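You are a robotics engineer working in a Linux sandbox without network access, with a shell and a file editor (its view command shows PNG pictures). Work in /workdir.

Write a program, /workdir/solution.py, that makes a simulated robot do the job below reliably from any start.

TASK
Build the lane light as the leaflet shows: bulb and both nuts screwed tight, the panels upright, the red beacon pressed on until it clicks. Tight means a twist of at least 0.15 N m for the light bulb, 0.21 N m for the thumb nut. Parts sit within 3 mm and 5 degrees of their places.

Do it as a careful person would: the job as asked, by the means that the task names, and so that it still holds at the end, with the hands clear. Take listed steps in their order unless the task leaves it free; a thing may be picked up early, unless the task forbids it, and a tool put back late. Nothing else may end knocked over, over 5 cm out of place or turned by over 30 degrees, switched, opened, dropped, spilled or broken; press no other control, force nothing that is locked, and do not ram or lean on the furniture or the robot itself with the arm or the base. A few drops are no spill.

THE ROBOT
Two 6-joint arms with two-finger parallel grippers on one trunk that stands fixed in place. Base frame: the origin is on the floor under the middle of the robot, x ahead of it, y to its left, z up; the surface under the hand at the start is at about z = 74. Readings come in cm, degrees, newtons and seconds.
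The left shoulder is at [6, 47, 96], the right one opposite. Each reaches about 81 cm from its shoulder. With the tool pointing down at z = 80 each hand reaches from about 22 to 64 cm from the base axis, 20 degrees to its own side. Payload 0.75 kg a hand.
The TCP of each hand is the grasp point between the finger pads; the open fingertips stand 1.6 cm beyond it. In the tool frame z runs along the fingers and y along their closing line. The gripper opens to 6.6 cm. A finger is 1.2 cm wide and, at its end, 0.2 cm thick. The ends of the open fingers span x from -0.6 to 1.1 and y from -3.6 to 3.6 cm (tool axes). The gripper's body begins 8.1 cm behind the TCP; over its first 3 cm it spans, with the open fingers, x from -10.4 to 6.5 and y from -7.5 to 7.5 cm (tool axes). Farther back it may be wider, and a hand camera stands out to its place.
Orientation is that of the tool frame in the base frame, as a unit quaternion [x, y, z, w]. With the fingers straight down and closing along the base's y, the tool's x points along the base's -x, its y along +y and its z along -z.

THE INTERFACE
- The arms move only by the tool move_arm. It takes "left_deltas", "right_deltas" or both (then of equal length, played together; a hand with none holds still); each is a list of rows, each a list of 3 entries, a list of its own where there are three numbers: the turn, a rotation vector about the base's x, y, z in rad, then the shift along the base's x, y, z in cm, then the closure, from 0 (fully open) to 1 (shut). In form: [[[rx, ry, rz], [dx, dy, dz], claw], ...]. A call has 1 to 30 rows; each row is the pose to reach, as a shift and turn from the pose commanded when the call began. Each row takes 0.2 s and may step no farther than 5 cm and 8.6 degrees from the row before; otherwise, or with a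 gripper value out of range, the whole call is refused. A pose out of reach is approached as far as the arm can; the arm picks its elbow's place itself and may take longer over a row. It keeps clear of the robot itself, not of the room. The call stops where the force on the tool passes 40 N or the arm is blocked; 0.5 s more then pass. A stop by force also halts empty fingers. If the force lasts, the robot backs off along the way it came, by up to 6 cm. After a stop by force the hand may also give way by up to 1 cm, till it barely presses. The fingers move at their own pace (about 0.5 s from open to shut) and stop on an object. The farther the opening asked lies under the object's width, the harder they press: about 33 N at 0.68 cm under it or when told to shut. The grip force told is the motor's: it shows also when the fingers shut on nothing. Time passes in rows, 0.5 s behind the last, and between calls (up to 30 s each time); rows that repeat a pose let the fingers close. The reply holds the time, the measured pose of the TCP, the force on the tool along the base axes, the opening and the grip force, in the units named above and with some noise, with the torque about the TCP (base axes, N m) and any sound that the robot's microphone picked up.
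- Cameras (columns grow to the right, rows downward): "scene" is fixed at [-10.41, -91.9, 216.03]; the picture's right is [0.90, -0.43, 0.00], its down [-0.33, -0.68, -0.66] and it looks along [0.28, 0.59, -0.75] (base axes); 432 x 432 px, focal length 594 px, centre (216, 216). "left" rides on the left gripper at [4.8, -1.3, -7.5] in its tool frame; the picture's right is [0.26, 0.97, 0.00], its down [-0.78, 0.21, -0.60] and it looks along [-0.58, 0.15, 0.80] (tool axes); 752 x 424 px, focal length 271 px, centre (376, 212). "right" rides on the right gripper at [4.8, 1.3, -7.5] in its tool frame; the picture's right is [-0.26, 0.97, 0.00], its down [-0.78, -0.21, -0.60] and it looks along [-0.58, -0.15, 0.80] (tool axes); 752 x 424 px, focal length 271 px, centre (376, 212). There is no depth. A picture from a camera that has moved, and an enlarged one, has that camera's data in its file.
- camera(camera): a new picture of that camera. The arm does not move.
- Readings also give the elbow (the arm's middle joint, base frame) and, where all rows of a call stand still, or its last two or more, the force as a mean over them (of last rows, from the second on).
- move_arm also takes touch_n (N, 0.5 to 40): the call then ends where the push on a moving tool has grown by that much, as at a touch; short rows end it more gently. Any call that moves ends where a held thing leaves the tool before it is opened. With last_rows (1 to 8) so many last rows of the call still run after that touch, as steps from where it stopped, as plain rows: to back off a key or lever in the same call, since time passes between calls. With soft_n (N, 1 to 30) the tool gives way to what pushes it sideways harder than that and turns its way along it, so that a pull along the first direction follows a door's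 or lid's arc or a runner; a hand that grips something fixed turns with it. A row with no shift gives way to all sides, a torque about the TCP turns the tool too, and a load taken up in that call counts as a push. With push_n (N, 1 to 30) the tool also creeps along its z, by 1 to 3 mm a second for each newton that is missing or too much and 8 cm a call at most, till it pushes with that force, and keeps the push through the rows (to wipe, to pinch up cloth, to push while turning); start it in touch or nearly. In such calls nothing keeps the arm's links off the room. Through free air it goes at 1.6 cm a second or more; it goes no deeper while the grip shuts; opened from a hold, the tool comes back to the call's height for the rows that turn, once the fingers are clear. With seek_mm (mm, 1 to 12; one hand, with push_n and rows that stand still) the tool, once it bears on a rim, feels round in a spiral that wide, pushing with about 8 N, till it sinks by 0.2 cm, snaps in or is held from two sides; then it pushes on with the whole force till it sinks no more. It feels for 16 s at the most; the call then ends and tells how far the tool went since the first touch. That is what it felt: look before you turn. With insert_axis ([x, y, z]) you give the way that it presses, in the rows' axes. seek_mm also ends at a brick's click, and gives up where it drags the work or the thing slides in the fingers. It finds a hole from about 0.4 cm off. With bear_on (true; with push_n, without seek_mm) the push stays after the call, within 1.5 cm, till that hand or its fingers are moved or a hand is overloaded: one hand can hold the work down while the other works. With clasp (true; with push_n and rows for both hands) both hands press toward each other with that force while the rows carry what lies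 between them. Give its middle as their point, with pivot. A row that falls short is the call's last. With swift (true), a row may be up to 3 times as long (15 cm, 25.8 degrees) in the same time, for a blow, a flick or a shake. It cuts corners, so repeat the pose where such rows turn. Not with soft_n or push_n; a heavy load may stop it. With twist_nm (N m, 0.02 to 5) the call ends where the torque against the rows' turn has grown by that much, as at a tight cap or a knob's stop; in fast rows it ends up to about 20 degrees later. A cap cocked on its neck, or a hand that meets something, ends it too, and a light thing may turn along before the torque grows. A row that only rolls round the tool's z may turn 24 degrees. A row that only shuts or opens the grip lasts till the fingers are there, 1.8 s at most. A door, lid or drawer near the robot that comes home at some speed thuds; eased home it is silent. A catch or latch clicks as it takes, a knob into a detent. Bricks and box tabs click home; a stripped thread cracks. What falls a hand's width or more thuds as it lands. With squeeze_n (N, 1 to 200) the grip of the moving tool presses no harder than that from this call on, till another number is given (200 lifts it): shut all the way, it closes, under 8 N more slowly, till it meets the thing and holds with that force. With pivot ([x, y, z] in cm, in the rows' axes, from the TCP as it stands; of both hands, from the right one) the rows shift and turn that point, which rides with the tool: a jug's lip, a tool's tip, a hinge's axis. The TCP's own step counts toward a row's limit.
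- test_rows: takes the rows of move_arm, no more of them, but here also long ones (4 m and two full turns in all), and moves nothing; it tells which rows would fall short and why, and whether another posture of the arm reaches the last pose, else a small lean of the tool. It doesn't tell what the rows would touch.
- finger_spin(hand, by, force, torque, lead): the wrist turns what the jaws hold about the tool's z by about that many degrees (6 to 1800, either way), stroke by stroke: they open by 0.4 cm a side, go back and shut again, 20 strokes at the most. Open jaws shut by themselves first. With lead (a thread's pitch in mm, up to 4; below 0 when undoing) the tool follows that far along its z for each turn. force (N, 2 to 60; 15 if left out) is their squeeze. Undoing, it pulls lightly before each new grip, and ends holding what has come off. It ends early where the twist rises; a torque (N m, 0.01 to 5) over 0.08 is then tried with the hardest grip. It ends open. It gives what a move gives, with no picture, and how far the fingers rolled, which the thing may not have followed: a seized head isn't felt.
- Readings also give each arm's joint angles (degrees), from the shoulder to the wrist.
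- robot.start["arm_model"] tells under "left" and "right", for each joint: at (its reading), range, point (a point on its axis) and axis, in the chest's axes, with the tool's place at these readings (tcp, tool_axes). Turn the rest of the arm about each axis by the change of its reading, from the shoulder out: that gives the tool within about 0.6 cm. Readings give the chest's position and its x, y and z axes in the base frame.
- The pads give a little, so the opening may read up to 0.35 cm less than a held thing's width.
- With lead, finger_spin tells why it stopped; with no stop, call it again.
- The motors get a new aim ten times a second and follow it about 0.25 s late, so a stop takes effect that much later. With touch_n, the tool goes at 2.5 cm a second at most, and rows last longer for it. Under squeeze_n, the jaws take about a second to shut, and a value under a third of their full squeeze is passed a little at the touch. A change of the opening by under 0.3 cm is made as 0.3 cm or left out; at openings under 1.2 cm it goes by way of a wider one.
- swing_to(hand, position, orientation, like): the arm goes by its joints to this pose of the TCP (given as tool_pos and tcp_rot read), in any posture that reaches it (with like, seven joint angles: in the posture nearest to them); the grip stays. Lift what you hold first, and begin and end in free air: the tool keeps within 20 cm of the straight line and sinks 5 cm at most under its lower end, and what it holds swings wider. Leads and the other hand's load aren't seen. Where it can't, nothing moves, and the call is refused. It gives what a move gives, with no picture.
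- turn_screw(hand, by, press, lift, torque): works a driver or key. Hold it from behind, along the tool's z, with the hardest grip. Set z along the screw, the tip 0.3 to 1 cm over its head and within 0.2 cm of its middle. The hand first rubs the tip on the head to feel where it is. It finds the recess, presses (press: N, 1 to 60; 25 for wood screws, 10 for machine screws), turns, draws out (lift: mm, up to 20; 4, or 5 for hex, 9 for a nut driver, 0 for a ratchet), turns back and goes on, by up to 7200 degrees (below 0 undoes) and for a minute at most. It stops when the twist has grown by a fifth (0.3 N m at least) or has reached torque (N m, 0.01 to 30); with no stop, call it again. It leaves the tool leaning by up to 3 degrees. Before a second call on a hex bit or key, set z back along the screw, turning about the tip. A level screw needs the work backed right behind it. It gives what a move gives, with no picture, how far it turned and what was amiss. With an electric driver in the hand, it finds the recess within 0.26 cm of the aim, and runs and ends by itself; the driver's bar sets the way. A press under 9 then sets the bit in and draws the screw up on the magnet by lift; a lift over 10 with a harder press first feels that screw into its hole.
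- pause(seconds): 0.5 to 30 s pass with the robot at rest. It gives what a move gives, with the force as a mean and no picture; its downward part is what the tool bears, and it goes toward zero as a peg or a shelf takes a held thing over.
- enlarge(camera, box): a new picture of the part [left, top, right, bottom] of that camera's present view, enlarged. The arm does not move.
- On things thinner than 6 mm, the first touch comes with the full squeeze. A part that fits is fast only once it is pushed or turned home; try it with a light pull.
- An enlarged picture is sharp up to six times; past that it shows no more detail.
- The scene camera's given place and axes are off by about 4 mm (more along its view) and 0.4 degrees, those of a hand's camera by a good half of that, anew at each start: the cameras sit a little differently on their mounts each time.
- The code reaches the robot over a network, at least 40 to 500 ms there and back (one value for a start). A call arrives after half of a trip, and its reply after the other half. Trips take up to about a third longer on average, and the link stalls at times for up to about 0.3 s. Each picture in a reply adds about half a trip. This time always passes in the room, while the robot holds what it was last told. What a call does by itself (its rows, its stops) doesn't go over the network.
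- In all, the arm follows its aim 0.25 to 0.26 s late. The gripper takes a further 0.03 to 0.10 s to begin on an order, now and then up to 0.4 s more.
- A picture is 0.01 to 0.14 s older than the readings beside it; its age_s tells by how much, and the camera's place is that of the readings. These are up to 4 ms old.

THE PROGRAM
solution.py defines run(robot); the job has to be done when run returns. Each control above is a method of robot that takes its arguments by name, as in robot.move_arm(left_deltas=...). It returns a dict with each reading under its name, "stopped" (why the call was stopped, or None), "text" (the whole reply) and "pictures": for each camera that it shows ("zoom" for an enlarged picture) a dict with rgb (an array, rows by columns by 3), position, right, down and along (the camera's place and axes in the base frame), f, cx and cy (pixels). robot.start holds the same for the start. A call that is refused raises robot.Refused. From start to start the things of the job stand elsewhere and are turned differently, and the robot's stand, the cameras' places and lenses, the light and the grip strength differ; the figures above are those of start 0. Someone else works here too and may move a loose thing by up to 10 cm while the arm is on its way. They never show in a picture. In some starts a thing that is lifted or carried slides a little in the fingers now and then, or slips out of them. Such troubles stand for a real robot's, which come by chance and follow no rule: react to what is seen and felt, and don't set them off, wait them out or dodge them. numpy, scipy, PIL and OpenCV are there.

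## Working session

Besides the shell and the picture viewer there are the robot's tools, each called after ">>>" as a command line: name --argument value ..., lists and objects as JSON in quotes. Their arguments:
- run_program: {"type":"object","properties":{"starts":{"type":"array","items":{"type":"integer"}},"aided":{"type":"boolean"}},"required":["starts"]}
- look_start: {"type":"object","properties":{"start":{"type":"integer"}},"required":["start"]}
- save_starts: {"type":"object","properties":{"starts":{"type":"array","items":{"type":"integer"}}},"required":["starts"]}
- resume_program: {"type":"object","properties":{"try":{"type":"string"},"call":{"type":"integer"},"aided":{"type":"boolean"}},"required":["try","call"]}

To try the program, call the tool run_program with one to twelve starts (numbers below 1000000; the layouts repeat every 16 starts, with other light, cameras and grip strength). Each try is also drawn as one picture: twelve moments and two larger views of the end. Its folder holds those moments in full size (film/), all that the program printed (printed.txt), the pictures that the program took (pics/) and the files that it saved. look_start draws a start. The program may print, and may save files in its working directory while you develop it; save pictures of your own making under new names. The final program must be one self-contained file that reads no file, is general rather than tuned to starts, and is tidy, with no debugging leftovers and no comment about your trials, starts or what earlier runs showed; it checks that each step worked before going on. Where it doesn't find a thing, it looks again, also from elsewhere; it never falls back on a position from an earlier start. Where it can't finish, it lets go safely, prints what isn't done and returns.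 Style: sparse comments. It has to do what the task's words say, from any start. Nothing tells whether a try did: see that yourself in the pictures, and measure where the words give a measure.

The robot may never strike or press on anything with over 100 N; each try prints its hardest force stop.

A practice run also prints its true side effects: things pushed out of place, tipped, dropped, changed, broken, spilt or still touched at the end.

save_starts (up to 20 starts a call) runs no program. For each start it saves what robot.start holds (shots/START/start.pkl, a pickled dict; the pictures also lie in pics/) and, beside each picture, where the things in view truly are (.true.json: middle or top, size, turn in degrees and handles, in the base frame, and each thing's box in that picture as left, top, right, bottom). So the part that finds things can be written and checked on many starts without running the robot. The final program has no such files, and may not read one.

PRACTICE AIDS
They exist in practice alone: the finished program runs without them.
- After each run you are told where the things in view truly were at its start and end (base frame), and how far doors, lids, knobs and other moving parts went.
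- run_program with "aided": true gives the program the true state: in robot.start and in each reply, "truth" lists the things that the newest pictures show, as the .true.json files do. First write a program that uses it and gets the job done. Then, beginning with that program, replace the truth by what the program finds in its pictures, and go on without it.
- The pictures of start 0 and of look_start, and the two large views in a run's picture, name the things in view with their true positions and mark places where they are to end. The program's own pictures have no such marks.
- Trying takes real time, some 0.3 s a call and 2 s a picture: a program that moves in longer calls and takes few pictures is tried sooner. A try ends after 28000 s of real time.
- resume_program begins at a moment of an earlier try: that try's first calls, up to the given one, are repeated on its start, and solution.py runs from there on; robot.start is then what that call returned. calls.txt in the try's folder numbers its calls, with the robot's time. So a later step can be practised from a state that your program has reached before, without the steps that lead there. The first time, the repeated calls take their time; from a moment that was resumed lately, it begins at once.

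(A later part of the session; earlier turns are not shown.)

>>> run_program --starts '[88,93,87,80]' --aided true

```text
start 88: the program ran to its end; ended at 344 s after 224 calls; force stops 0; side effects: none; picture: runs/047_start88/film.png
truly, at the start (base frame, cm): side panel middle [35.8, 38.6, 79.9], turned -105.0 degrees; number panel middle [44.5, 36.2, 79.9], turned -105.0 degrees; side panel middle [40.1, 37.4, 79.9], turned -105.0 degrees; number panel middle [48.8, 35.0, 79.9], turned -105.0 degrees; lamp roof middle [51.5, -14.2, 75.2], turned 88.0 degrees; light bulb middle [38.8, -14.9, 75.9], turned -104.0 degrees; thumb nut middle [35.8, -24.3, 74.7], turned -47.0 degrees; thumb nut middle [32.3, 0.6, 74.7], turned -73.0 degrees; red beacon middle [34.0, -38.6, 76.4], turned -52.0 degrees; bulb holder middle [28.0, -10.0, 75.0], turned -90.0 degrees
truly, at the end (base frame, cm): side panel middle [35.8, 38.6, 79.9], turned -105.0 degrees; number panel middle [44.5, 36.2, 79.9], turned -105.0 degrees; side panel middle [40.1, 37.4, 79.9], turned -105.0 degrees; number panel middle [48.8, 35.0, 79.9], turned -105.0 degrees; lamp roof middle [51.5, -14.2, 75.2], turned 88.0 degrees; light bulb middle [41.0, 9.0, 82.2], turned -61.0 degrees; thumb nut middle [35.8, -24.3, 74.7], turned -47.0 degrees; thumb nut middle [32.3, 0.6, 74.7], turned -73.0 degrees; red beacon middle [34.0, -38.6, 76.4], turned -52.0 degrees; bulb holder middle [28.0, -10.0, 75.0], turned -90.0 degrees; panel rack middle [42.5, 36.7, 75.0], turned -105.0 degrees; leaflet middle [72.6, 7.0, 87.3], turned -89.0 degrees
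[47] the bulb slipped out of the fingers
[59] found bulb [42.06 14.04 80.9 ] lean 0 TRUE [41.6, 13.9, 80.9] tilt 0
[111] fitted bulb
[129] the bulb slipped out of the fingers
[139] found bulb [20.99 17.18 75.93] lean 79 TRUE [20.7, 17.1, 75.9] tilt 79
[224] fitted bulb

start 93: the program ran to its end; ended at 561 s after 306 calls; force stops 0; side effects: none; picture: runs/047_start93/film.png
truly, at the start (base frame, cm): side panel middle [40.8, 25.1, 79.9], turned -73.0 degrees; number panel middle [49.4, 27.7, 79.9], turned -73.0 degrees; side panel middle [45.1, 26.4, 79.9], turned -73.0 degrees; number panel middle [53.7, 29.0, 79.9], turned -73.0 degrees; lamp roof middle [48.9, -20.3, 75.2], turned -78.0 degrees; light bulb middle [30.5, 9.1, 75.9], turned 146.0 degrees; thumb nut middle [23.9, -26.0, 74.7], turned 112.0 degrees; thumb nut middle [25.0, -33.3, 74.7], turned 106.0 degrees; red beacon middle [33.8, -30.7, 76.4], turned -69.0 degrees; bulb holder middle [28.0, -15.0, 75.0], turned -90.0 degrees; panel rack middle [47.5, 27.1, 75.0], turned -73.0 degrees; leaflet middle [71.6, 15.4, 87.3], turned -94.0 degrees
truly, at the end (base frame, cm): side panel middle [40.8, 25.1, 79.9], turned -73.0 degrees; number panel middle [49.4, 27.7, 79.9], turned -73.0 degrees; side panel middle [45.1, 26.4, 79.9], turned -73.0 degrees; number panel middle [53.7, 29.0, 79.9], turned -73.0 degrees; lamp roof middle [48.9, -20.3, 75.2], turned -78.0 degrees; light bulb middle [41.0, 4.0, 82.2], turned 171.0 degrees; thumb nut middle [23.9, -26.0, 74.7], turned 112.0 degrees; thumb nut middle [25.0, -33.3, 74.7], turned 106.0 degrees; red beacon middle [33.9, -31.2, 76.4], turned -67.0 degrees; bulb holder middle [28.0, -15.0, 75.0], turned -90.0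 degrees; panel rack middle [47.5, 27.1, 75.0], turned -73.0 degrees; leaflet middle [71.6, 15.4, 87.3], turned -94.0 degrees
[47] the bulb slipped out of the fingers
[59] found bulb [41.94 -0.61 80.9 ] lean 0 TRUE [42.0, -0.8, 80.9] tilt 0
[65] setback: the bulb is not where it was
[151] found bulb [20.26 17.36 75.93] lean 79 TRUE [20.5, 17.2, 75.9] tilt 79
[224] fitted bulb
[244] the bulb slipped out of the fingers
[256] found bulb [ 34.31 -25.63  75.93] lean 79 TRUE [33.9, -26.0, 75.9] tilt 79
[306] fitted bulb

start 87: the program ran to its end; ended at 233 s after 128 calls; force stops 2, the hardest at 47 N; side effects: none; picture: runs/047_start87/film.png
truly, at the start (base frame, cm): side panel middle [36.1, 50.5, 79.9], turned -113.0 degrees; number panel middle [44.4, 46.9, 79.9], turned -113.0 degrees; side panel middle [40.2, 48.7, 79.9], turned -113.0 degrees; number panel middle [48.5, 45.2, 79.9], turned -113.0 degrees; lamp roof middle [51.2, -0.7, 75.2], turned 16.0 degrees; light bulb middle [52.3, 24.3, 75.9], turned -123.0 degrees; thumb nut middle [29.7, 28.8, 74.7], turned 26.0 degrees; thumb nut middle [38.9, -25.5, 74.7], turned 83.0 degrees; red beacon middle [50.0, -14.6, 76.4], turned -86.0 degrees; bulb holder middle [28.0, 5.0, 75.0], turned -90.0 degrees; panel rack middle [42.5, 47.7, 75.0], turned -113.0 degrees
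truly, at the end (base frame, cm): side panel middle [36.1, 50.5, 79.9], turned -113.0 degrees; number panel middle [44.4, 46.9, 79.9], turned -113.0 degrees; side panel middle [40.2, 48.7, 79.9], turned -113.0 degrees; number panel middle [48.5, 45.2, 79.9], turned -113.0 degrees; lamp roof middle [51.2, -0.7, 75.2], turned 16.0 degrees; light bulb middle [41.0, 24.0, 82.2], turned 143.0 degrees; thumb nut middle [29.7, 28.8, 74.7], turned 26.0 degrees; thumb nut middle [38.9, -25.5, 74.7], turned 83.0 degrees; red beacon middle [50.0, -14.6, 76.4], turned -86.0 degrees; bulb holder middle [28.0, 5.0, 75.0], turned -90.0 degrees; panel rack middle [42.5, 47.7, 75.0], turned -113.0 degrees; leaflet middle [69.9, 34.8, 87.3], turned -84.0 degrees
[45] setback: the left hand met something
[82] fitted bulb
[95] setback: the left hand met something
[128] fitted bulb

start 80: the program ran to its end; ended at 181 s after 133 calls; force stops 2, the hardest at 49 N; side effects: none; picture: runs/047_start80/film.png
truly, at the start (base frame, cm): side panel middle [34.2, 38.7, 79.9], turned -53.0 degrees; number panel middle [41.4, 44.1, 79.9], turned -53.0 degrees; side panel middle [37.8, 41.4, 79.9], turned -53.0 degrees; number panel middle [45.0, 46.8, 79.9], turned -53.0 degrees; lamp roof middle [56.2, -8.2, 75.2], turned 134.0 degrees; light bulb middle [58.8, 18.1, 75.9], turned -13.0 degrees; thumb nut middle [39.4, -7.3, 74.7], turned 132.0 degrees; thumb nut middle [32.7, 27.3, 74.7], turned 72.0 degrees; red beacon middle [47.1, -25.9, 76.4], turned 114.0 degrees; bulb holder middle [33.0, 0.0, 75.0], turned -90.0 degrees; panel rack middle [39.8, 42.9, 75.0], turned -53.0 degrees
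truly, at the end (base frame, cm): side panel middle [34.2, 38.7, 79.9], turned -53.0 degrees; number panel middle [41.4, 44.1, 79.9], turned -53.0 degrees; side panel middle [37.8, 41.4, 79.9], turned -53.0 degrees; number panel middle [45.0, 46.8, 79.9], turned -53.0 degrees; lamp roof middle [56.2, -8.2, 75.2], turned 134.0 degrees; light bulb middle [46.0, 19.0, 82.2], turned -157.0 degrees; thumb nut middle [39.4, -7.3, 74.7], turned 132.0 degrees; thumb nut middle [32.7, 27.3, 74.7], turned 72.0 degrees; red beacon middle [47.1, -25.9, 76.4], turned 114.0 degrees; bulb holder middle [33.0, 0.0, 75.0], turned -90.0 degrees; panel rack middle [39.8, 42.9, 75.0], turned -53.0 degrees; leaflet middle [79.6, 18.8, 87.3], turned -90.0 degrees
[47] setback: the left hand met something
[84] fitted bulb
[96] setback: the left hand met something
[133] fitted bulb
```

```bash
cd /workdir && ls && ls old && wc -l src/*.py && diff -ru old/src_043 src | head -500
```

```text
__pycache__
old
pics
runs
shots
solution.py
src
start0
tools
solution_clean_040.py
src0
src_026
src_028
src_029
src_034
src_037
src_038
src_039
src_040
src_043
src_ctx4
tools0
   114 src/a_geom.py
   145 src/b_shape.py
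   158 src/c_parts.py
   218 src/d_vision.py
    76 src/e_kin.py
   109 src/f_belief.py
   173 src/g_arm.py
   194 src/h_sight.py
   332 src/i_plan.py
    91 src/j_scout.py
   297 src/k_hand.py
   291 src/l_rescue.py
   206 src/m_job.py
  2404 total
diff -ru old/src_043/c_parts.py src/c_parts.py
--- old/src_043/c_parts.py	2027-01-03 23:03:51.184590283 +0000
+++ src/c_parts.py	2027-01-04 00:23:58.885344186 +0000
@@ -38,10 +38,11 @@
     def resting(self, x, y, yaw):
         return flat(x, y, yaw) @ self.rests[0]
 
-    def settled(self, T):
-        """The resting pose that is nearest to T."""
+    def settled(self, T, level=0.0):
+        """The resting pose, on a surface so high over the table, that is nearest to T."""
         rest = min(self.rests, key=lambda rest: abs(lean_of(rest) - lean_of(T)))
-        return flat(*T[:2, 3], yaw_of(T) if rest[2, 2] > 0.9 else deg(np.arctan2(T[1, 2], T[0, 2]))) @ rest
+        rest = flat(0, 0, yaw_of(T) if rest[2, 2] > 0.9 else deg(np.arctan2(T[1, 2], T[0, 2]))) @ rest
+        return shifted(rest, (apply(T, self.anchor) - apply(rest, self.anchor)) * [1, 1, 0] + level * UP)
 
 
 class Panel(Kind):
@@ -74,7 +75,7 @@
 BULB = Kind("bulb", Shape(
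     turned=[((0, 0), [(0, -GLOBE), (0.85, -GLOBE, METAL), (1.29, -5.09, METAL), (1.29, -3.3, METAL), (1.31, -3.29, WHITE),
                       (1.425, -2.35, WHITE), (1.875, -1.25, WHITE)])],
-    balls=[((0, 0, 0), 2.25, WHITE)]), WHITE, 0, (0, 0, 0, 2.25), [lying(2.25, 79)], width=4.5, depth=0.8)
+    balls=[((0, 0, 0), 2.25, WHITE)]), WHITE, 0, (0, 0, 0, 2.25), [lying(2.25, 79), lying(GLOBE, 0)], width=4.5, depth=0.8)
 NUT = Kind("thumb nut", Shape(
     turned=[((0, 0), [(0.32, 0), (0.75, 0, BRASS), (0.75, 0.4, BRASS), (1.38, 0.4, BRASS), (1.38, 1.5, BRASS), (0.32, 1.5, BRASS), (0.32, 0, DARK)])]),
     BRASS, 0, (0, 0, 1, 1.3), [pose(), lying(1.5, 180), lying(1.38, 90)], width=2.75, grip=1.05, depth=0.55, steepest=42)
diff -ru old/src_043/f_belief.py src/f_belief.py
--- old/src_043/f_belief.py	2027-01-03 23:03:51.185074473 +0000
+++ src/f_belief.py	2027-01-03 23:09:02.028583626 +0000
@@ -68,7 +68,7 @@
 class Thing(Body):
     def __init__(self, belief, kind):
         super().__init__(belief)
-        self.kind, self.known, self.threaded, self.fitted = kind, False, False, False
+        self.kind, self.known, self.threaded, self.fitted, self.seen_from = kind, False, False, False, []
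 
     def absorb(self, step):
         spin = self.T[:3, 2] * (self.T[:3, 2] @ step[3:]) * (self.kind.period == 0)
diff -ru old/src_043/h_sight.py src/h_sight.py
--- old/src_043/h_sight.py	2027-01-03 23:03:51.185188783 +0000
+++ src/h_sight.py	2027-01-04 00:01:28.848985035 +0000
@@ -39,6 +39,11 @@
         """The x of the table's near edge."""
         return self.lamp.pose[0, 3] - APRON
 
+    def level(self, places):
+        """How high over the table a part comes to rest at each place: on the lamp's plate or roof, or else on the table."""
+        over = (np.abs(apply(inv(self.lamp.pose), places)) < ROOF.shape.halves[0])[..., :2].all(-1)
+        return over * (PLATE + ROOF_TOP * self.roof.fitted)
+
     def shoot(self, eye, points=None, pad=1.5):
         """A picture, enlarged round the given points; None if they are out of view."""
         box, size = None, eye.plain.size
@@ -120,7 +125,7 @@
                 self.learn(arm.eye, picture, arm, fingers, found)
 
     def spots(self, eye, picture, thing, kind, near):
-        """Places on the table, the likeliest first, where a patch of the kind's paint and size stands out."""
+        """Places, the likeliest first, where a patch of the kind's paint and size stands out."""
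         hidden = np.zeros(picture.size[::-1], np.uint8)
         for shape, T in self.blockers(eye, thing):
             for middle, half in zip(shape.middles, shape.halves) if not shape.hulls else ():
@@ -129,9 +134,12 @@
                     cv2.fillConvexPoly(hidden, cv2.convexHull(picture.pixel(P).astype(np.int32)), 1)
         axes = [np.arange(lo, hi, np.clip(kind.size / 3, 0.6, 1.5)) for lo, hi in BENCH.T]
         places = np.stack(np.meshgrid(*axes, apply(kind.resting(0, 0, 0), kind.anchor)[2]), -1).reshape(-1, 3)
-        P = apply(inv(eye.pose), places)
+        level = self.level(places) * (near is not None and not kind.period)
+        places[:, 2] += level
+        P, pegs = apply(inv(eye.pose), places), apply(self.lamp.pose, [(*xy, 0) for xy in ((0, 0), *STUDS)])
         keep = picture.within(picture.pixel(P)) & (P[:, 2] > 5)
-        places, P, angle = places[keep], P[keep], np.arange(12)[:, None] * np.pi / 6
+        keep &= (level == 0) | (norm((places[:, None] - pegs)[..., :2], axis=2).min(1) > 0.8 + kind.size)
+        places, P, on_lamp, angle = places[keep], P[keep], level[keep, None] > 0, np.arange(12)[:, None] * np.pi / 6
         if not len(P):
             return []
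         e1 = unit(np.cross(P, [0, 1, 0]))
@@ -139,10 +147,10 @@
         uvs = [picture.pixel(P[:, None] + k * ring) for k in (np.resize([0.7, 0.45], 12)[:, None], 1.4)]
         inner, outer = (picture.colour(uv) for uv in uvs)
         cells = [np.clip(uv.astype(int), 0, picture.size - 1) for uv in uvs]
-        seen = picture.within(uvs[0]) & (hidden[cells[0][..., 1], cells[0][..., 0]] == 0)
+        seen = picture.within(uvs[0]) & (on_lamp | (hidden[cells[0][..., 1], cells[0][..., 0]] == 0))
         inside = painted(inner, kind.paint)
         if kind.paint == WHITE:
-            seen &= painted(outer, WHITE) | ~inside
+            seen &= np.where(on_lamp, painted(outer, BLUE), painted(outer, WHITE)) | ~inside
             votes = np.where(inside, np.clip(np.log((inner.sum(-1) + 9) / (outer.sum(-1) + 9)) / 0.2, -1, 1), -1)
         else:
             votes = 1.0 * inside - 0.6 * painted(outer, kind.paint) * (hidden[cells[1][..., 1], cells[1][..., 0]] == 0)
@@ -155,23 +163,23 @@
         return found
 
     def find(self, eye, picture, thing, near=None):
-        """Searches a picture for a thing on the table. One that was lost `near` a place may lie any way up, or be propped up."""
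+        """Searches a picture for a thing. One that was lost `near` a place may lie any way up, on the lamp, or be propped up."""
         kind, thing.known = FULL_RACK if thing is self.rack else thing.kind, False
         shape, best, rests = kind.shape, None, [(rest, on_table(0.8, 7)) for rest in kind.rests]
         for turn in range(0, 360, 60) if kind is ROOF else ():
             rests.append((pose(UP * 1.6, rot_z(turn) @ rot_y(12) @ rot_z(-turn)), spread(0.8, 7)))
         for place in self.spots(eye, picture, thing, kind, near):
-            doubt = 1.0 + 0.6 * kind.size
+            doubt, level = 1.0 + 0.6 * kind.size, (place - apply(kind.resting(0, 0, 0), kind.anchor))[2]
             close = self.shoot(eye, place[None], norm(shape.corners - kind.anchor, axis=1).max() + doubt / 2)
             camera, others = eye.pose, self.blockers(eye, thing)
             for n, (rest, play) in enumerate(rests[:1] if near is None else rests):
-                for T in guesses(close, camera, kind, rest, place, doubt, others):
+                for T in guesses(close, camera, kind, raised(rest, level), place, doubt, others):
                     thing.put(None, T, play)
                     found = self.match(eye, close, thing, shape, others)
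                     whole, T = len(Edges(close, shape, found.T).points), camera @ found.T
                     merit = found.share * min(1, found.shown / (0.6 * whole + 1)) ** 0.5 - 0.03 * (n > 0) - 0.07 * (n >= len(kind.rests))
                     if found.good and merit > (best[0] if best else 0.62) and coated(close, kind, found.T, others) > 1.35 - merit:
-                        best = merit, kind.settled(T) if n < len(kind.rests) else T, play, close
+                        best = merit, kind.settled(T, level) if n < len(kind.rests) else T, play, close
                         if merit > 0.88:
                             break
             if best and best[0] > 0.72:
diff -ru old/src_043/l_rescue.py src/l_rescue.py
--- old/src_043/l_rescue.py	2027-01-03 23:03:51.185538494 +0000
+++ src/l_rescue.py	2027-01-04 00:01:28.849394376 +0000
@@ -121,30 +121,36 @@
         """Looks at a part from near by, to see which way it lies."""
         T = thing.pose
         point = apply(T, thing.kind.anchor)
-        eye = self.visit(thing, point, np.array([1, 0, 0]), [self.scene.pose])
+        eye = self.visit(thing, point, np.array([1, 0, 0]), [self.scene.pose, *thing.seen_from[-2:]])
+        thing.seen_from.append(eye.pose)
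         if not self.scan(eye, [thing], point):
             thing.lay(T)
         if thing.kind in (NUT, BEACON):
             self.orient(thing, [eye, self.scene, self.other(eye.arm).eye])
 
     def orient(self, thing, eyes):
-        """Finds the direction of a round part's axis that best fits the pictures of all these cameras."""
-        shape = thing.kind.shape
-        middle = apply(thing.pose, shape.middle)
+        """Finds the direction of a round part's axis that best fits the pictures of all these cameras; in doubt, a resting one."""
+        kind, shape, supposed = thing.kind, thing.kind.shape, thing.pose
+        middle = apply(supposed, shape.middle)
+        settled = functools.partial(kind.settled, level=self.level(middle) * (middle[2] > TABLE + PLATE))
         views = [(eye, self.shoot(eye, middle[None], 2 + shape.radius), self.blockers(eye, thing)) for eye in eyes]
 
         def merit(T, views):
             thing.suppose(T, 0.7, 7)
             return sum(max(self.match(eye, picture, thing, shape, others).merit, 0) for eye, picture, others in views if picture)
 
+        def at_rest(T, slack):
+            return norm((settled(T) - T)[:3, 2:]) < slack
+
         poses = [pose(middle, rot_z(yaw) @ rot_y(tilt)) @ pose(-shape.middle) for tilt in range(0, 181, 18)
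                  for yaw in np.arange(0, 360, 20 / max(np.sin(rad(tilt)), 0.01))]
         poses = sorted(poses, key=lambda T: -merit(T, views[:1]))[:16]
-        thing.suppose(max([thing.kind.settled(poses[0]), *poses], key=lambda T: merit(T, views)), 0.7, 7)
+        poses += [settled(T) for T in (supposed, *poses[:4])]
+        thing.suppose(max(poses, key=lambda T: merit(T, views) + 7 * at_rest(T, 0.25)), 0.7, 7)
         for eye, picture, _ in views:
             self.measure(eye, picture, thing)
-        if norm((thing.kind.settled(thing.pose) - thing.pose)[:3, 2:]) < 0.25:
-            thing.lay(thing.kind.settled(thing.pose))
+        if at_rest(thing.pose, 0.5):
+            thing.lay(settled(thing.pose))
 
     def trace(self, thing):
         """Finds a panel that may lie or lean in any way, looking from one side after another."""
diff -ru old/src_043/m_job.py src/m_job.py
--- old/src_043/m_job.py	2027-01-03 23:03:51.185453084 +0000
+++ src/m_job.py	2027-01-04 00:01:28.847491604 +0000
@@ -7,7 +7,7 @@
     def __init__(self, robot):
         super().__init__(robot)
         lamp, snug = self.lamp, lambda lean, yaw: within(0.08, 0.3, lean, yaw)
-        self.aims = {}
+        self.aims, self.reserved = {}, []
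         self.seats = {
             BULB: [Seat(lamp, pose(UP * (0.4 + GLOBE)), SOCKET_TOP - 0.4, 0.9, [-UP * GLOBE], within(0.1, 0.3, 1, 9))],
             SIDE: [slot(SIDE, lamp, flat(0, y, 0, 0), POST_TOP) for y in (-8.33, 8.33)],
@@ -66,7 +66,7 @@
     def put_aside(self, arm, anyhow=False):
         """Frees a hand, if it can: a panel goes back into the rack, anything else onto the table, upright or `anyhow`."""
         thing = arm.held
-        seats = (seat for seat, _ in self.free_spots(thing, [arm.chain.shoulder, self.lamp.pose[:3, 3]]))
+        seats = (seat for seat, _ in self.free_spots(thing, [arm.chain.shoulder, self.lamp.pose[:3, 3]], self.reserved))
         if anyhow:
             T = pose(R=DOWN @ thing.T[:3, :3])
             T = raised(T, -apply(T, thing.kind.shape.corners)[:, 2].min())
@@ -119,9 +119,10 @@
                     raise Trouble(f"the {thing.kind.name} sits badly in the fingers")
                 continue
             part, (chain, blockers) = thing, self.plan(thing, seat)
+            self.reserved = [(thing.kind.shape, chain[0].seat.at())] if blockers else []
             if blockers:
-                part, reserved = blockers[0], [(thing.kind.shape, chain[0].seat.at())]
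-                chain = min((self.plan(part, s, reserved)[0] for s in self.seats[part.kind]), key=price)
+                part = blockers[0]
+                chain = min((self.plan(part, s, self.reserved)[0] for s in self.seats[part.kind]), key=price)
             elif np.isinf(price(chain)) and thing is not self.bulb:
                 chain = [self.salvage(thing, seat, thing.pose)]
             if np.isinf(price(chain)) and thing is not self.roof:
```

```bash
cd /workdir && cat tools/build.py
```

```text
import re,sys,glob
out=[]
for f in sys.argv[1:]:
    s=open(f).read()
    s=re.sub(r'^from [a-z]_\w+ import \*\n+','',s,flags=re.M)
    out.append(s.strip('\n')+'\n')
open('/workdir/solution.py','w').write('\n\n'.join(out))
```

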